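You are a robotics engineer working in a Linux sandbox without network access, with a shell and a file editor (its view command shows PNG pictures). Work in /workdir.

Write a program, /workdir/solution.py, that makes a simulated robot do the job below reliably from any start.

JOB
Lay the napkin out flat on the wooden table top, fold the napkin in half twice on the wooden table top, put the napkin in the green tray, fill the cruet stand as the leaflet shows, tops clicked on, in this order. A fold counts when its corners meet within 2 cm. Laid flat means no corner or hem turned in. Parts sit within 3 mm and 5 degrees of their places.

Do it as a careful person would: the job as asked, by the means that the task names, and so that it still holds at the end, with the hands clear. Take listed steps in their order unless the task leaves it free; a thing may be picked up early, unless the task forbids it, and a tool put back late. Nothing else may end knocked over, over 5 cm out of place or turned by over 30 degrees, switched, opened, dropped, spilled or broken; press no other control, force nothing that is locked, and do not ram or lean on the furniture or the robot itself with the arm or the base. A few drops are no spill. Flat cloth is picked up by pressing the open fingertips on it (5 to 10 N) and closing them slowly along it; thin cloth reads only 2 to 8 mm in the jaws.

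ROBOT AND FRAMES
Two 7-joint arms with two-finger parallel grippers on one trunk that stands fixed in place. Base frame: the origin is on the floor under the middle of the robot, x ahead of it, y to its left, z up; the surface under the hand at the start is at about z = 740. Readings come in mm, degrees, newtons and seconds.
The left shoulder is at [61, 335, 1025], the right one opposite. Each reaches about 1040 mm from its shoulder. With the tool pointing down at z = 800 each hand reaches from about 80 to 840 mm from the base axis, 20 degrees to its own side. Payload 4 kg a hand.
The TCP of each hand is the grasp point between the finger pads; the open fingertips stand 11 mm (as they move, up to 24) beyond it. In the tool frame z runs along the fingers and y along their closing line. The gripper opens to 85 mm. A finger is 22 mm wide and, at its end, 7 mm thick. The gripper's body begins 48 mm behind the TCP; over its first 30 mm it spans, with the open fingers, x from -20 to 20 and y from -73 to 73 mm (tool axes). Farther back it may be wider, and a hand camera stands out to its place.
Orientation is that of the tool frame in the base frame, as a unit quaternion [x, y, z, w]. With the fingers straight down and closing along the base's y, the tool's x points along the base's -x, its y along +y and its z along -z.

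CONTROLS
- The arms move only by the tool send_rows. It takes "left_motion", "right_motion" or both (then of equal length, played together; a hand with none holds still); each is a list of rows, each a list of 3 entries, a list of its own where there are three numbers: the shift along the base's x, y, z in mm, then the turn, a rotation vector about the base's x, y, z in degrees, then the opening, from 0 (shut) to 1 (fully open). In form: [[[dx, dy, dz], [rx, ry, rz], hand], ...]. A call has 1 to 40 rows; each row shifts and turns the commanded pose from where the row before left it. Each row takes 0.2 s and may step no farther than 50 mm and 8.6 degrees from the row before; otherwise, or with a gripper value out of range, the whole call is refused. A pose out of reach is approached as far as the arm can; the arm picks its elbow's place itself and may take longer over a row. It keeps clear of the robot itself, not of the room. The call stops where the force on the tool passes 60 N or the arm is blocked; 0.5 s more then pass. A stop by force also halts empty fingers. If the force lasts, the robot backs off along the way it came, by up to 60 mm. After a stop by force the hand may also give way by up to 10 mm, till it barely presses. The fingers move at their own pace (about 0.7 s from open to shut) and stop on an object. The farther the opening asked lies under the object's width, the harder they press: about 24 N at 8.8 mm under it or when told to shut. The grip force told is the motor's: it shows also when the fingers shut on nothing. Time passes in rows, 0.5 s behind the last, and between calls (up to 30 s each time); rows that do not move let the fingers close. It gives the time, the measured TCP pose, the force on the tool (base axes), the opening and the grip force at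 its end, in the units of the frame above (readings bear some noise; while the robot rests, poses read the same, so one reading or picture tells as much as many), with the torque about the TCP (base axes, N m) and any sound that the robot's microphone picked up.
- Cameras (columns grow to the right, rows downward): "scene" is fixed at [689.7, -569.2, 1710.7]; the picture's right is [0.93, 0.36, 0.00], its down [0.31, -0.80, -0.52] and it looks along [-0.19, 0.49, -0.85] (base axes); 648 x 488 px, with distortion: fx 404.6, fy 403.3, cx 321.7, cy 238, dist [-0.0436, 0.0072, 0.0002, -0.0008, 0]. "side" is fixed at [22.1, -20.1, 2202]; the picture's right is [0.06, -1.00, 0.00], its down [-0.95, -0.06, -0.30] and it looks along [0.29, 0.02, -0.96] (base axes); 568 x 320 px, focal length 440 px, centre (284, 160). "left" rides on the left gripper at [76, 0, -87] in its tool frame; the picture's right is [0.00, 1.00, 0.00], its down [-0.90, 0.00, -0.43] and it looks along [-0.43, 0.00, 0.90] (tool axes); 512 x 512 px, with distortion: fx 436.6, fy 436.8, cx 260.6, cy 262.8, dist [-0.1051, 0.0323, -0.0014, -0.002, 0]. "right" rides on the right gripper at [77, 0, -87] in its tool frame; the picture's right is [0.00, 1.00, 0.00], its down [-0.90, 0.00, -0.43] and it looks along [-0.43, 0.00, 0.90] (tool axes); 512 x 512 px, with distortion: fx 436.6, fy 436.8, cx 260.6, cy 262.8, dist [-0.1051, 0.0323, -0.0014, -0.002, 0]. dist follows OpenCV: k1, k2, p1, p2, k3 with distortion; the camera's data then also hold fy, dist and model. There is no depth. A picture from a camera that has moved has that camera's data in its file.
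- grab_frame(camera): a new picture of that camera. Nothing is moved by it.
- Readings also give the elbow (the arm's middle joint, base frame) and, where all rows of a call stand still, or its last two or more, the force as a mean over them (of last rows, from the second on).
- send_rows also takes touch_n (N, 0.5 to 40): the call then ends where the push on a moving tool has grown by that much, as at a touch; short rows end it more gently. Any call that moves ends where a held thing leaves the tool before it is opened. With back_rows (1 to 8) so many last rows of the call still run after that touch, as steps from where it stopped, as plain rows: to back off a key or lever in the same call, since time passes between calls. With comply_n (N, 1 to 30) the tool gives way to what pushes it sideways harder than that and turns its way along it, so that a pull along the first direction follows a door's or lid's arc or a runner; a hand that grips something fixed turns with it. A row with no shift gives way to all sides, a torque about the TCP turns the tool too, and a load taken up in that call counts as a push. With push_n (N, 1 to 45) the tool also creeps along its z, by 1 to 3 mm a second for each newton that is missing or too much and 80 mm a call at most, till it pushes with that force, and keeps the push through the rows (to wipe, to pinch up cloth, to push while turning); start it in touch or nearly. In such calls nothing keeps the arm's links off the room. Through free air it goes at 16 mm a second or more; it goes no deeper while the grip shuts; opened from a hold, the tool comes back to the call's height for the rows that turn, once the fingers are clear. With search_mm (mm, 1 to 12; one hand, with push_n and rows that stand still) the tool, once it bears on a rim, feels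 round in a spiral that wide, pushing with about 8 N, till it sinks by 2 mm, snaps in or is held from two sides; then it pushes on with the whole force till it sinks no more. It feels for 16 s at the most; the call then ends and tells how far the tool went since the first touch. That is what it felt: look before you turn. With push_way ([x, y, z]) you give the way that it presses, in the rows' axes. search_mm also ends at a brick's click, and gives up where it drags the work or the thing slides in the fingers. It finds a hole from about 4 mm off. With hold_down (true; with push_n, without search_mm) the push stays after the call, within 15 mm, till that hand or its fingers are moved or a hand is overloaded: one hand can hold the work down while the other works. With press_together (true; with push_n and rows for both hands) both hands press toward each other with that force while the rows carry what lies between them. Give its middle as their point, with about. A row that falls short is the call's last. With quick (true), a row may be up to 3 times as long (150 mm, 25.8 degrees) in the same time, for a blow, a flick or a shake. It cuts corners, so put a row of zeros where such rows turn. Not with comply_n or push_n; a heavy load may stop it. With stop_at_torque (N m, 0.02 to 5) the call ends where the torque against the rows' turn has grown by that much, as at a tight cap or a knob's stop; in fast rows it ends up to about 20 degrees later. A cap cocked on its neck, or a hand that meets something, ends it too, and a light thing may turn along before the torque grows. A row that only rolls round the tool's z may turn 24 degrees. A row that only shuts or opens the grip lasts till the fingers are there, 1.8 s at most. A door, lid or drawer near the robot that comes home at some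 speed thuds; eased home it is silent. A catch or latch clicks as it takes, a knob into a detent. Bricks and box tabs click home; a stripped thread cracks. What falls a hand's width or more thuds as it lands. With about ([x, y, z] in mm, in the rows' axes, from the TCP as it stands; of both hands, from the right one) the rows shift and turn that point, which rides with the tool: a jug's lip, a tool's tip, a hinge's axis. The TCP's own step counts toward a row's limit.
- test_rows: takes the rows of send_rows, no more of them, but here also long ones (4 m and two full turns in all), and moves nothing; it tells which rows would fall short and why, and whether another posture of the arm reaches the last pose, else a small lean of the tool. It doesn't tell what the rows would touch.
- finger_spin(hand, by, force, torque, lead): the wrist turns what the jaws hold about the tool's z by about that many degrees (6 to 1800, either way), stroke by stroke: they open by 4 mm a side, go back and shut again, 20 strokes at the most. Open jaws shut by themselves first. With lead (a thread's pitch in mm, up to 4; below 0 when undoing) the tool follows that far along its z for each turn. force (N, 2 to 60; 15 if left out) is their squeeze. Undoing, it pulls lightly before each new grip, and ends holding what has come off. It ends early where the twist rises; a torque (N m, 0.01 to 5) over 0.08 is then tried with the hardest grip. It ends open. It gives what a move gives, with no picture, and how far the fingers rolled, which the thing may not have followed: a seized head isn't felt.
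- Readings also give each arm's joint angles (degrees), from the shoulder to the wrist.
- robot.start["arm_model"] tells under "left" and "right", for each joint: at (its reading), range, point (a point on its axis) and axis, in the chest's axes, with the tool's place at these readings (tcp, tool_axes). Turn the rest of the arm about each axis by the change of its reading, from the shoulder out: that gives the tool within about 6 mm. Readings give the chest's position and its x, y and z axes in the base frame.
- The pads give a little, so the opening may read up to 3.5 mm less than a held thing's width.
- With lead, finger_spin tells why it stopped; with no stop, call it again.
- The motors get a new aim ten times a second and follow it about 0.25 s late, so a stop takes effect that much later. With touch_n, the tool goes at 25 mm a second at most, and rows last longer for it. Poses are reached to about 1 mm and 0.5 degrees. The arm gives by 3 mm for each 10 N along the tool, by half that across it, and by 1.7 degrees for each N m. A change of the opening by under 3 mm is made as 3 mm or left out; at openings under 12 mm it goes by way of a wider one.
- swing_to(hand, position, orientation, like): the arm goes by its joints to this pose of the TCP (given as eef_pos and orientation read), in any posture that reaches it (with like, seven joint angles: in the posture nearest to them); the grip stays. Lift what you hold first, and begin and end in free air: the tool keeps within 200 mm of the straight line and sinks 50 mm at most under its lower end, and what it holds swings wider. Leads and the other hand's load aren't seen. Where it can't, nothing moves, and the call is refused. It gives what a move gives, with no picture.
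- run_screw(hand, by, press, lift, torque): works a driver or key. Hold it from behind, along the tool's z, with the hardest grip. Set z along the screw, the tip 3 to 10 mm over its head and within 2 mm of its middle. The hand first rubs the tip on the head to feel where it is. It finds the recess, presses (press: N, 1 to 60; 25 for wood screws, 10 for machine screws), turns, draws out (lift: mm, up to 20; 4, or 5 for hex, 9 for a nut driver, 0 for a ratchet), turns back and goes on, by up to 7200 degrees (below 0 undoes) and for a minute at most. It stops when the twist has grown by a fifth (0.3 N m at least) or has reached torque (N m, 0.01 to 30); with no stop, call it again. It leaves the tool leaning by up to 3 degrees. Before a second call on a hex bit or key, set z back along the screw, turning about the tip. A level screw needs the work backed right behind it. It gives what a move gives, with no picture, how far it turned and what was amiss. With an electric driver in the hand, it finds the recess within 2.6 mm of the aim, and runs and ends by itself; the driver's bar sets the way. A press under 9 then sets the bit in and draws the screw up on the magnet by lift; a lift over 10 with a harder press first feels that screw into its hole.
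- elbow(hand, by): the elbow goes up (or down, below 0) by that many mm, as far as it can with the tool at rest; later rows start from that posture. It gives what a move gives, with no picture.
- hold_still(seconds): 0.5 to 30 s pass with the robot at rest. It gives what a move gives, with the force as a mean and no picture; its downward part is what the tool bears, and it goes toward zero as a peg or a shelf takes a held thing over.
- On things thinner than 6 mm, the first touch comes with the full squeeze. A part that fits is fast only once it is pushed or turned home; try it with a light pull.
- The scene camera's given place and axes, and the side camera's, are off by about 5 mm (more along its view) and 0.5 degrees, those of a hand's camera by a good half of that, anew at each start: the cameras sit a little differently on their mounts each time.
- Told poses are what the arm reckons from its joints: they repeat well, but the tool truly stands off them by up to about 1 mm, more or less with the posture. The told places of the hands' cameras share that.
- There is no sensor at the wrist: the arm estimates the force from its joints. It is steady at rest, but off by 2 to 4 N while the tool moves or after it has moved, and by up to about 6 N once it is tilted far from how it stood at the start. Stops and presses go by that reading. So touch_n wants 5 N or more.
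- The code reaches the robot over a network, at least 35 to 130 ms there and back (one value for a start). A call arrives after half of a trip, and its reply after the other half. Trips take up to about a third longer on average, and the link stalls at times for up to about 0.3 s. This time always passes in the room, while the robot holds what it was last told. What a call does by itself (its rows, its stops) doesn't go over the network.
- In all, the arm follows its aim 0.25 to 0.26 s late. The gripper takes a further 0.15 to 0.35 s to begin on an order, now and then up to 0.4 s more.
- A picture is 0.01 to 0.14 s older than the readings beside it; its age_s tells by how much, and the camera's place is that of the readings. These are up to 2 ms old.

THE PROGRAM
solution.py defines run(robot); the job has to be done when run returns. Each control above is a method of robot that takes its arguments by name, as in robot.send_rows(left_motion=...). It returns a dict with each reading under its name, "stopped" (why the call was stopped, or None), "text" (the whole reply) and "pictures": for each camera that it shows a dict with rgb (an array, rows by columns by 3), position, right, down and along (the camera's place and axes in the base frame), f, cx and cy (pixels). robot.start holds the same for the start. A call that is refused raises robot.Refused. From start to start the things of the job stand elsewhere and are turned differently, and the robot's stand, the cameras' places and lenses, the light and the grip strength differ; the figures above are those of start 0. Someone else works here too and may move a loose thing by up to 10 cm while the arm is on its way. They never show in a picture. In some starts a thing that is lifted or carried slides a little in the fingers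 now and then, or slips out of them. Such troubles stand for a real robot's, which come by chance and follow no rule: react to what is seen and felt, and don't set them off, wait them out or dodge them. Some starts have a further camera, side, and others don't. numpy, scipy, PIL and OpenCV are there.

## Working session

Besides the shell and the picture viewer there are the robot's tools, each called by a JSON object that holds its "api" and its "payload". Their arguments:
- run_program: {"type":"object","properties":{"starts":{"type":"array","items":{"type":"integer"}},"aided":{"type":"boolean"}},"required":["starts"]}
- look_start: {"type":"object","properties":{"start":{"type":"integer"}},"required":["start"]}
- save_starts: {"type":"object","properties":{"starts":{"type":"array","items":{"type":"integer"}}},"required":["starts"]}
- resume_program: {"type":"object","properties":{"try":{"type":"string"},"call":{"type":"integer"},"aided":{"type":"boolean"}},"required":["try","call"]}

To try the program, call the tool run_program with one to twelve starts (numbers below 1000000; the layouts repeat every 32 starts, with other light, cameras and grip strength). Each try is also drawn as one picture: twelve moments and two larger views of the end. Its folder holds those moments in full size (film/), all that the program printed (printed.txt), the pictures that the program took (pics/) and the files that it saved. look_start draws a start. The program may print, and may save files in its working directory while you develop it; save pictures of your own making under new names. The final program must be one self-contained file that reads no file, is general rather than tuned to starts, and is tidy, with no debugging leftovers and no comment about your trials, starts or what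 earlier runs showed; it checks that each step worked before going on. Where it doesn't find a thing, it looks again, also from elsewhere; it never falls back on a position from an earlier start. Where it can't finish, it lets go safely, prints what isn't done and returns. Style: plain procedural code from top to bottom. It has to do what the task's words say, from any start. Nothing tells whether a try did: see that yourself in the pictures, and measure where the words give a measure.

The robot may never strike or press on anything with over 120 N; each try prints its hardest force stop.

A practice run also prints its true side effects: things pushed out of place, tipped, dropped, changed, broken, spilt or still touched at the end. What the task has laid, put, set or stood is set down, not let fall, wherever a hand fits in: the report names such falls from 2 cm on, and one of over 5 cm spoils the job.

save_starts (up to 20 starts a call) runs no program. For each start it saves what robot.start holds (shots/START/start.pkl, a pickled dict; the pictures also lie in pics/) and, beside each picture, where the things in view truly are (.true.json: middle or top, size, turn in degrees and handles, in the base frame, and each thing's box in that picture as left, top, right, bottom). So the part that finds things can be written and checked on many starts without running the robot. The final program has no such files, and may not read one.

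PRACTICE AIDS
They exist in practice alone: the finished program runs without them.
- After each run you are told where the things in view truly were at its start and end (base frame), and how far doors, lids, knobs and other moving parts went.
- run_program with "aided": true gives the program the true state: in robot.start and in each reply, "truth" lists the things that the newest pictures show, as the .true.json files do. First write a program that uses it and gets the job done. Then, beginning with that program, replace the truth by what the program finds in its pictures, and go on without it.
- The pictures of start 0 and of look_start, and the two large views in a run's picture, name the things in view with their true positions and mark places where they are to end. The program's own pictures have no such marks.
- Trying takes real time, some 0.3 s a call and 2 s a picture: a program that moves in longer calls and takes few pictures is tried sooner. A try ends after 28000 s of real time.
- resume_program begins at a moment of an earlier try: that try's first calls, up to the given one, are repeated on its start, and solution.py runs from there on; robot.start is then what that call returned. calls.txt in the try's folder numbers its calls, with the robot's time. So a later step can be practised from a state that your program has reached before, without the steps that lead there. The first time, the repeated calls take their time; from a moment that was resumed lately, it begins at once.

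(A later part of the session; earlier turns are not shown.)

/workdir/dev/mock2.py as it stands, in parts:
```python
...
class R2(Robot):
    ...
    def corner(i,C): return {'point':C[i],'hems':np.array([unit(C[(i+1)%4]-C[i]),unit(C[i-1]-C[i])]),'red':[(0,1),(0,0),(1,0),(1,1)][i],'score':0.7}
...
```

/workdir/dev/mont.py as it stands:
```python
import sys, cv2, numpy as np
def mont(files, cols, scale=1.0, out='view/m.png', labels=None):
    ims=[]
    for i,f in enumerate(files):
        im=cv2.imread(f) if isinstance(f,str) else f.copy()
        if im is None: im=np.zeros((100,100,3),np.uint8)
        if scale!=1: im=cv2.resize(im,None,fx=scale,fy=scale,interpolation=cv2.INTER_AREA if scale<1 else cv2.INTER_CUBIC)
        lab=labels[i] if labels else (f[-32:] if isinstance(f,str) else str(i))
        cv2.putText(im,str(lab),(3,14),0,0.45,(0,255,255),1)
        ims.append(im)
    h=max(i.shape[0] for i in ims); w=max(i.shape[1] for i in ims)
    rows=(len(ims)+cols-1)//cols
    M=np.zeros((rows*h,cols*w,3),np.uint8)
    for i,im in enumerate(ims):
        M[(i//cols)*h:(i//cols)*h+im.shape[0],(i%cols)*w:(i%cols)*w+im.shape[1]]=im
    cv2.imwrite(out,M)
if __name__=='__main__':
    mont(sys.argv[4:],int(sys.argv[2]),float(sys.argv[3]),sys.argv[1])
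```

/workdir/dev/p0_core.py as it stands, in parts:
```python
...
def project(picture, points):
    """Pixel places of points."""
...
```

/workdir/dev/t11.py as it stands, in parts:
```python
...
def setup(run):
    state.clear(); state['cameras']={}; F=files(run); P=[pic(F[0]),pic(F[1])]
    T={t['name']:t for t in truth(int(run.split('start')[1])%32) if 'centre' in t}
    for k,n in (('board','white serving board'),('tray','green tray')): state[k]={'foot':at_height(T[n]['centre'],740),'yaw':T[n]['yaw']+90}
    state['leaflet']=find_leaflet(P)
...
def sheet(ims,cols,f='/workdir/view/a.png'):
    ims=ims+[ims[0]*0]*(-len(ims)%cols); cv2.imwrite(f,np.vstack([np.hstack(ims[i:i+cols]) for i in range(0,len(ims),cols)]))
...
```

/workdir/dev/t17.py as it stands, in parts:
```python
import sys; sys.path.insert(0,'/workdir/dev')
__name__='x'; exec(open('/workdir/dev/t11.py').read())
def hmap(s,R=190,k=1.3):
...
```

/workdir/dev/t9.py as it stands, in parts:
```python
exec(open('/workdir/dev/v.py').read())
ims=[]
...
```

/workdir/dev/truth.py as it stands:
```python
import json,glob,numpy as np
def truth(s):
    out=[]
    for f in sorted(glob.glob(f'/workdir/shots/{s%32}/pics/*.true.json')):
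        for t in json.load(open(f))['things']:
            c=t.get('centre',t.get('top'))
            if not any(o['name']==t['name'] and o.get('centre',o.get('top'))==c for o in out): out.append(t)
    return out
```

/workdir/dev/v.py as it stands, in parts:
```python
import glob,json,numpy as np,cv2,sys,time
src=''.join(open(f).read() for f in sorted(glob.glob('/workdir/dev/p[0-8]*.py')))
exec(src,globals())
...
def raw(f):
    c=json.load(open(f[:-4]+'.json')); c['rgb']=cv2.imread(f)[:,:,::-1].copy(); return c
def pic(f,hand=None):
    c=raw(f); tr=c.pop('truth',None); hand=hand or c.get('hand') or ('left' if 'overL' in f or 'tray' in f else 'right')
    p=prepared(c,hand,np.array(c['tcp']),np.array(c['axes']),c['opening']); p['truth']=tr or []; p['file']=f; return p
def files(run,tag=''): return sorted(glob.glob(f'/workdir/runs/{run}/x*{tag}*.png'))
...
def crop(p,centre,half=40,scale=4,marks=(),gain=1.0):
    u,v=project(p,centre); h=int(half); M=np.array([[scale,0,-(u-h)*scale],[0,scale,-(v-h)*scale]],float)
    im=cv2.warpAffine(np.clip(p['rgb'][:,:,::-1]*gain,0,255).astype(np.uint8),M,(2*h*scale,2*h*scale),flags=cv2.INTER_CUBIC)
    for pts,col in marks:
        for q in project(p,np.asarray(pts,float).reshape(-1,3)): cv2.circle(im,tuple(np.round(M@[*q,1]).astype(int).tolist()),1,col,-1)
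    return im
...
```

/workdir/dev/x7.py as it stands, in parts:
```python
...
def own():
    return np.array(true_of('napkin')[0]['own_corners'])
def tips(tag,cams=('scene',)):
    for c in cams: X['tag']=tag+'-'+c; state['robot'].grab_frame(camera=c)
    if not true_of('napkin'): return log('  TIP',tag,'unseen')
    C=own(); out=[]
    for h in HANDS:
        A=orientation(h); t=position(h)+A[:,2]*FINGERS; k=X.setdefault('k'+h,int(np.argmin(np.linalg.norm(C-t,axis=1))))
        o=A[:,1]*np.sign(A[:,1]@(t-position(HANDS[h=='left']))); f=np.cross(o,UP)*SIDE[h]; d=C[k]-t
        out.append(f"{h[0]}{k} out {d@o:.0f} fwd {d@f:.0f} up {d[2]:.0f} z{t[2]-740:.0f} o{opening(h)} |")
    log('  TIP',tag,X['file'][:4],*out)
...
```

View /workdir/view/a.png

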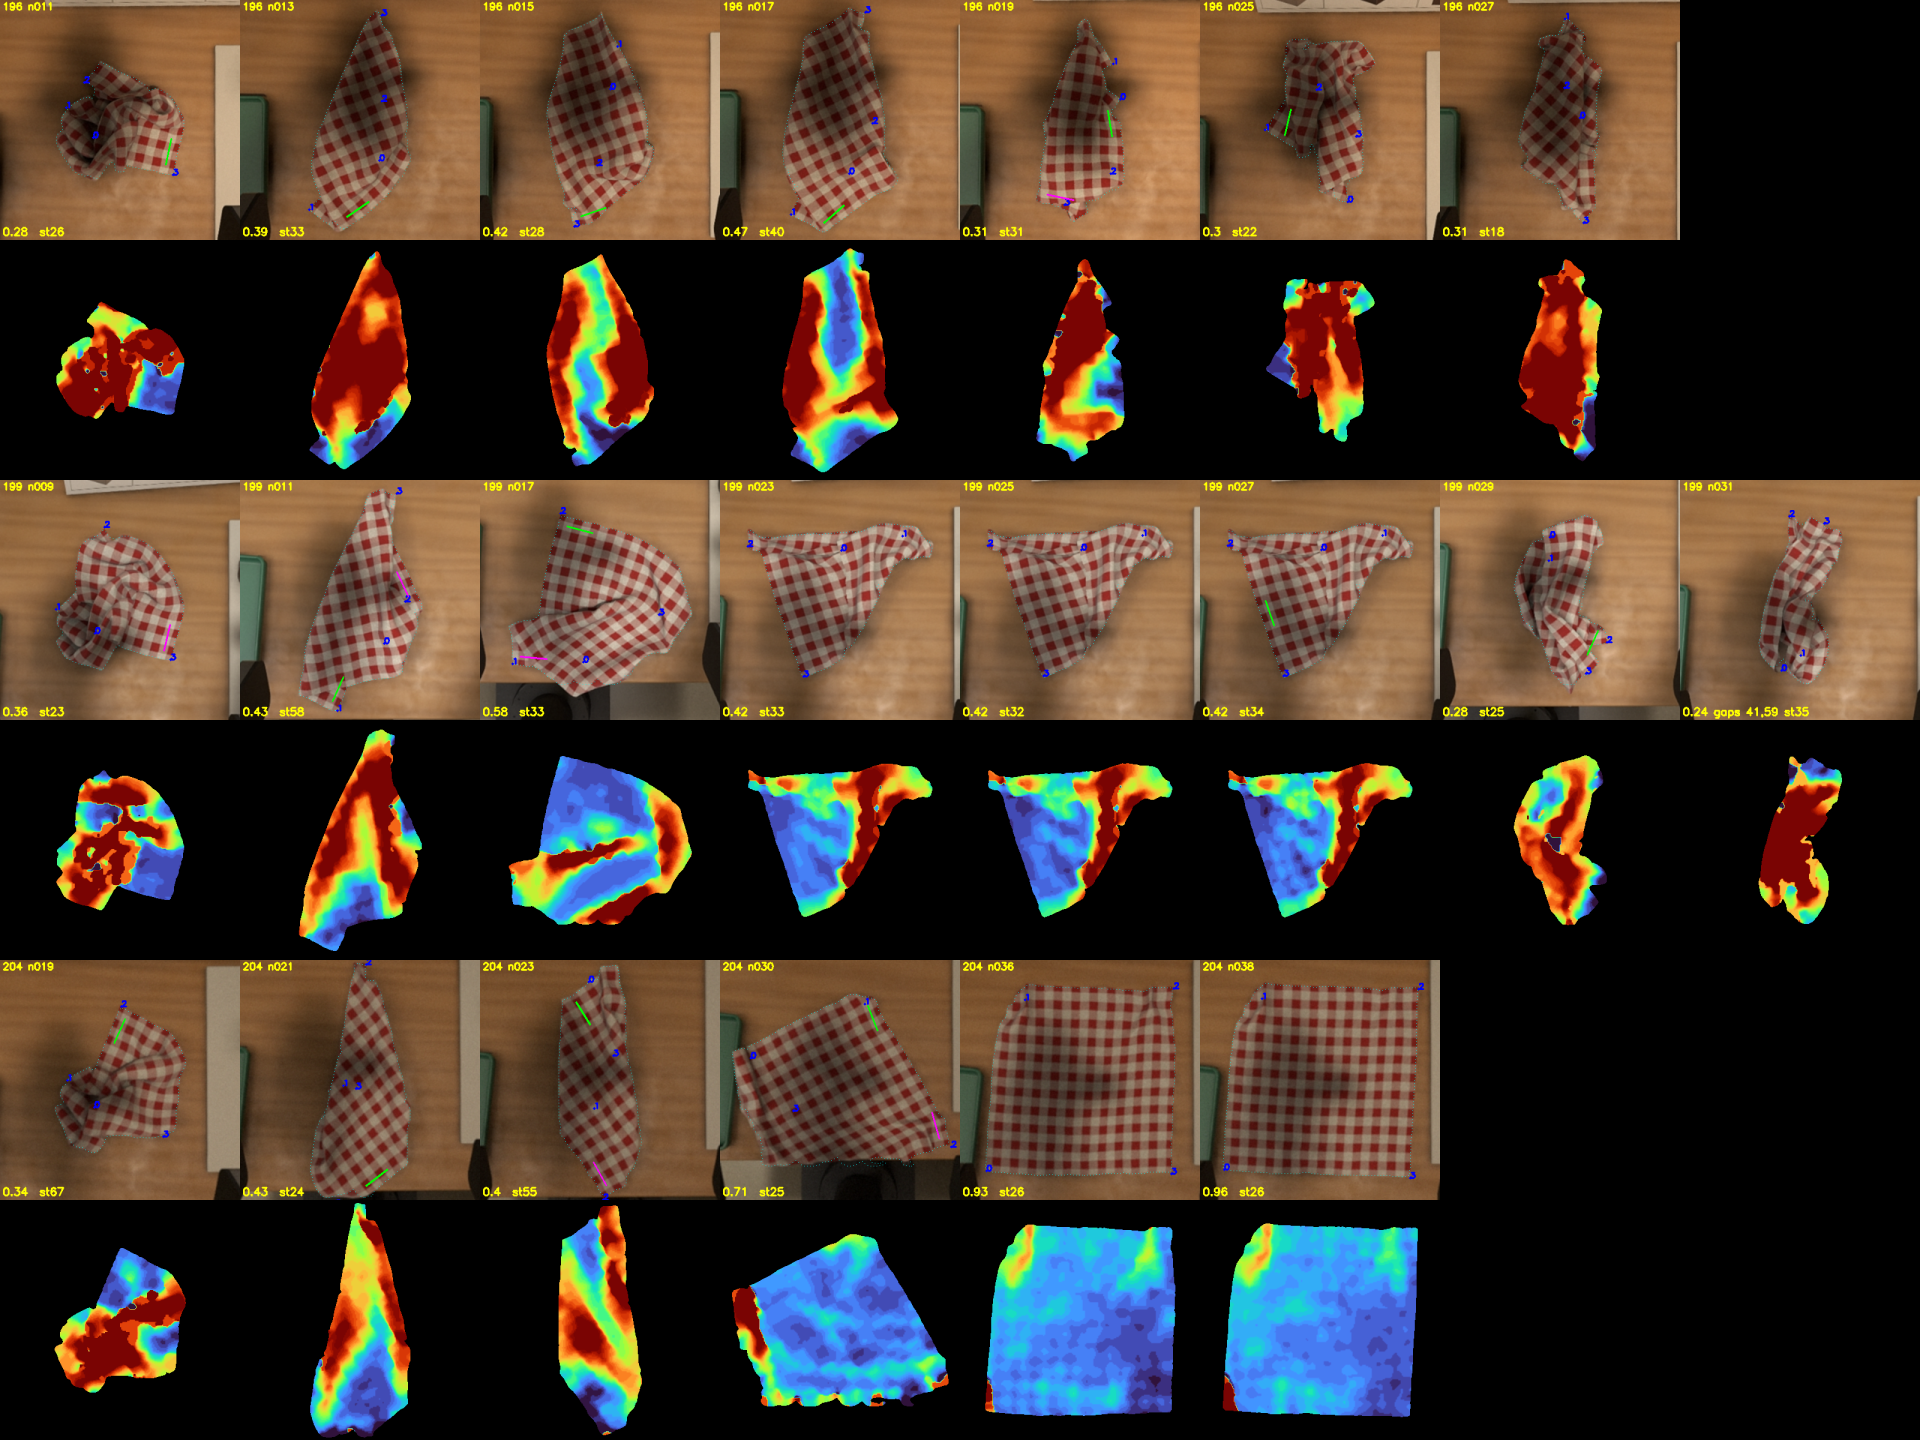

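```bash
cd /workdir; cat > dev/crops.py <<'EOF'
# crops.py RUN COLS SCALE HALF_MM corner(s) n n n ...
import sys; sys.path.insert(0,'/workdir/dev')
exec(open('/workdir/dev/v.py').read())
run,cols,size,half,ks=sys.argv[1],int(sys.argv[2]),int(sys.argv[3]),float(sys.argv[4]),[int(c) for c in sys.argv[5]]; ims=[]; C=None
for n in sys.argv[6:]:
    f=glob.glob(f'/workdir/runs/{run}/x{int(n):03d}*.png')[0]; p=raw(f); p={k:np.array(v) if isinstance(v,list) and k!='truth' else v for k,v in p.items()}
    t=[t for t in p['truth'] if t['name']=='napkin']; C=np.array(t[0]['own_corners']) if t else C; c=C[ks].mean(0)
    h=max(int(half*p['f']/np.linalg.norm(c-p['position'])),8); im=crop(p,c,h,size/2/h if 0 else max(1,round(size/2/h)),[(C,(255,0,0))],1.5)
    im=cv2.resize(im,(size,size)); cv2.putText(im,f.split('/')[-1][:-4],(4,16),0,0.55,(0,255,255),2); ims.append(im)
ims+=[ims[0]*0]*(-len(ims)%cols); cv2.imwrite('/workdir/view/a.png',np.vstack([np.hstack(ims[i:i+cols]) for i in range(0,len(ims),cols)]))
EOF
python3 dev/crops.py 064_start194 3 480 200 03 1 2 3 10 11 12
```

```text
(no output)
```

View /workdir/view/a.png

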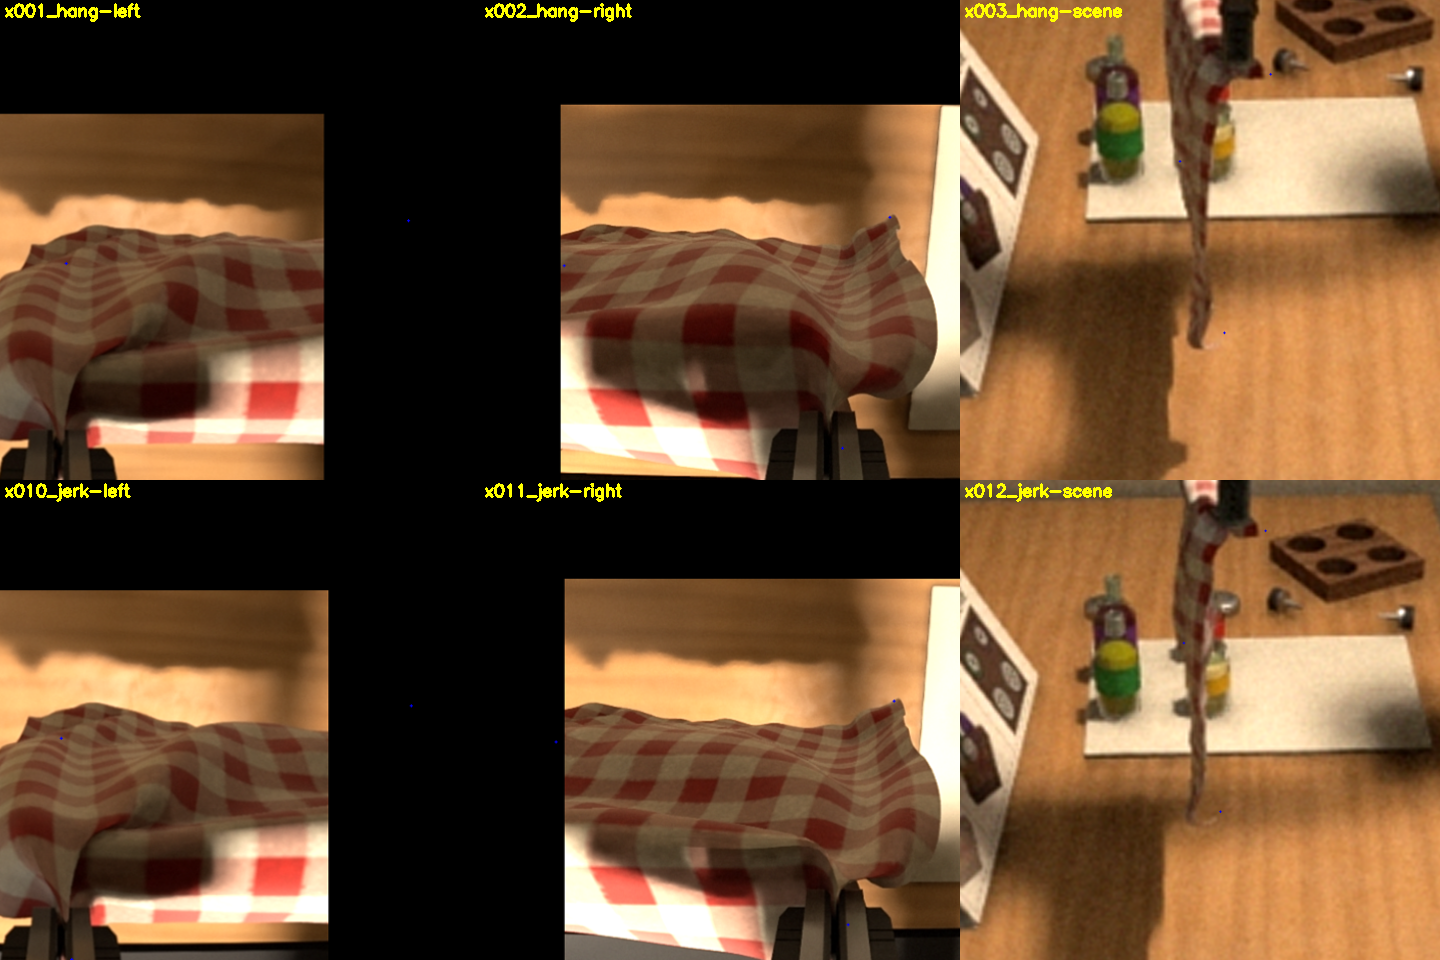

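```bash
cd /workdir; python3 - <<'EOF'
import sys; sys.path.insert(0,'/workdir/dev')
__name__='x'; exec(open('/workdir/dev/t11.py').read())
ims=[]
for run,ns in (('063_start194',(21,22)),('063_start210',None),('063_start192',(37,38))):
    setup(run); F=files(run); ns=ns or (len(F)-1,len(F))
    for n in ns:
        p=pic(F[n-1]); xs=np.arange(330,50,-0.7); ys=np.arange(260,-260,-0.7); P=np.stack(np.meshgrid(xs,ys,[740.],indexing='ij'),-1)[:,:,0]
        im=cv2.remap(np.clip(p['rgb'][:,:,::-1]*1.6,0,255).astype(np.uint8),project(p,P).astype(np.float32),None,cv2.INTER_CUBIC)
        for x in (100,150,185,235): cv2.putText(im,f'-{x}',(0,int((330-x)/.7)+4),0,0.5,(0,255,0),1)
        cv2.putText(im,f"{run} {p['position'].round()}",(60,16),0,0.5,(0,255,255),1); ims.append(im)
sheet(ims,2)
EOF
```

```text
(no output)
```

View /workdir/view/a.png

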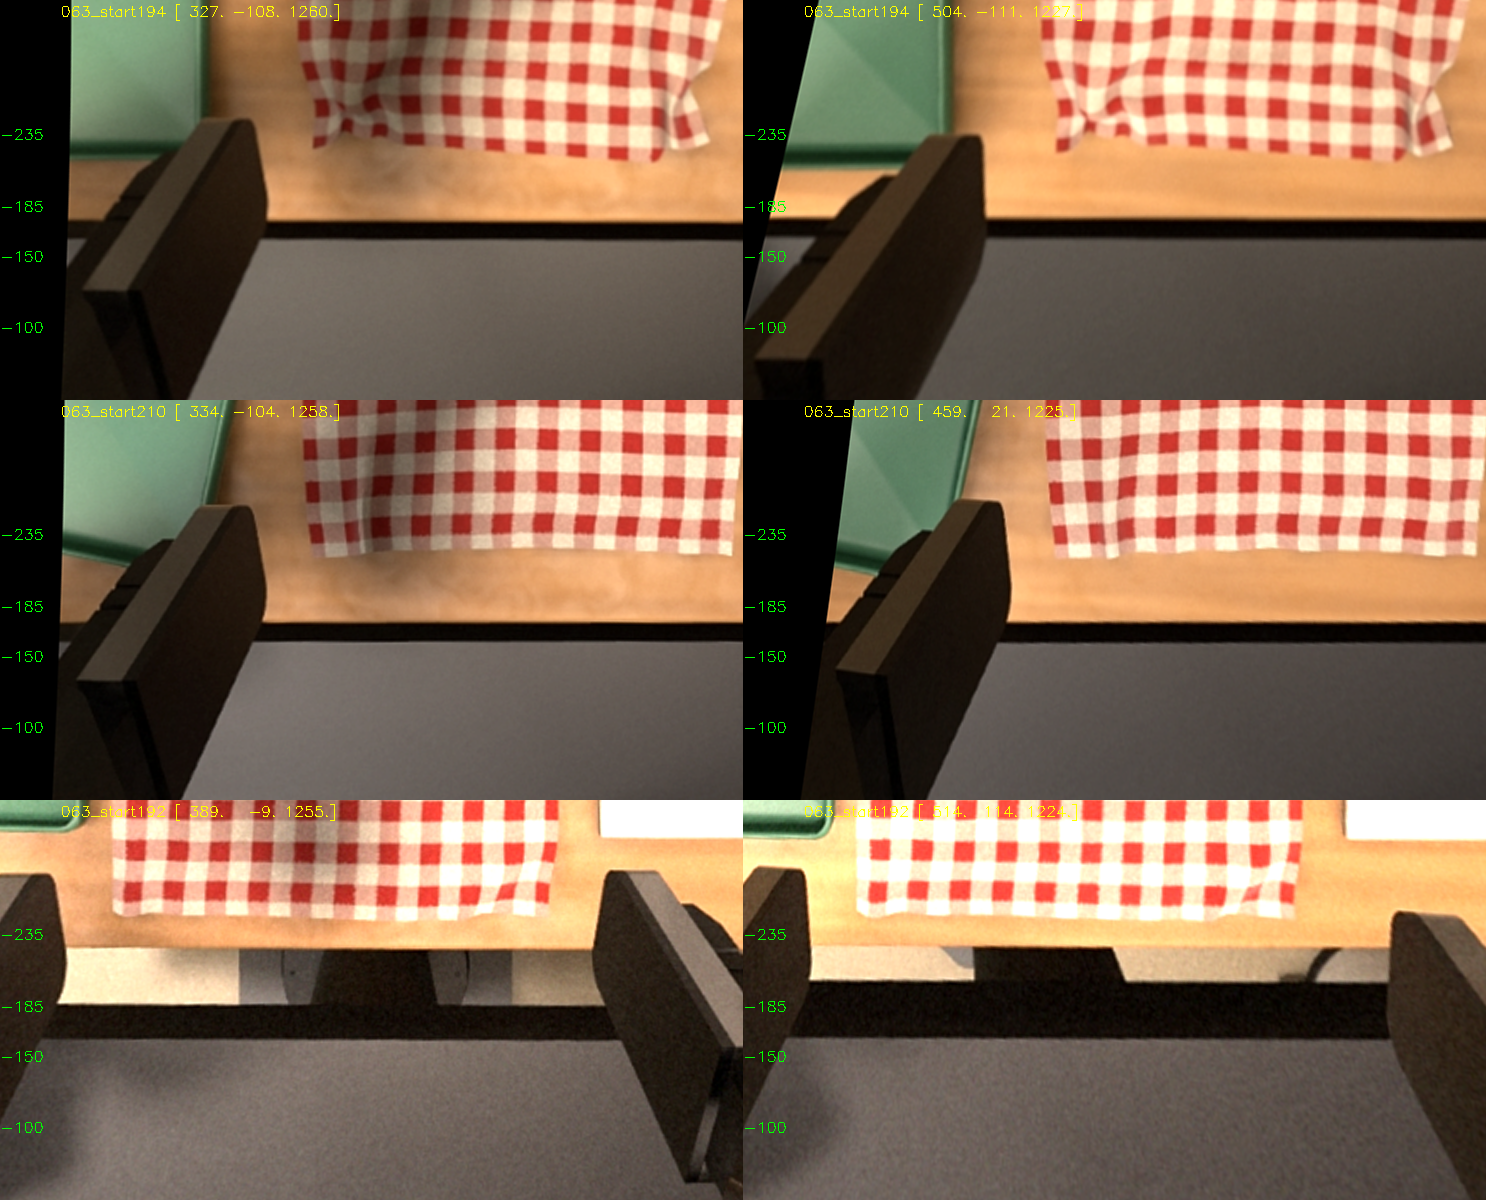

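```bash
cd /workdir; wc -l dev/p*.py
```

```text
   257 dev/p0_core.py
   134 dev/p1_look.py
   154 dev/p2_room.py
   228 dev/p3_find.py
   181 dev/p4_survey.py
   368 dev/p5_parts.py
   122 dev/p6_cloth.py
   568 dev/p7_napkin.py
    35 dev/p8_job.py
    11 dev/p9_run.py
  2058 total
```

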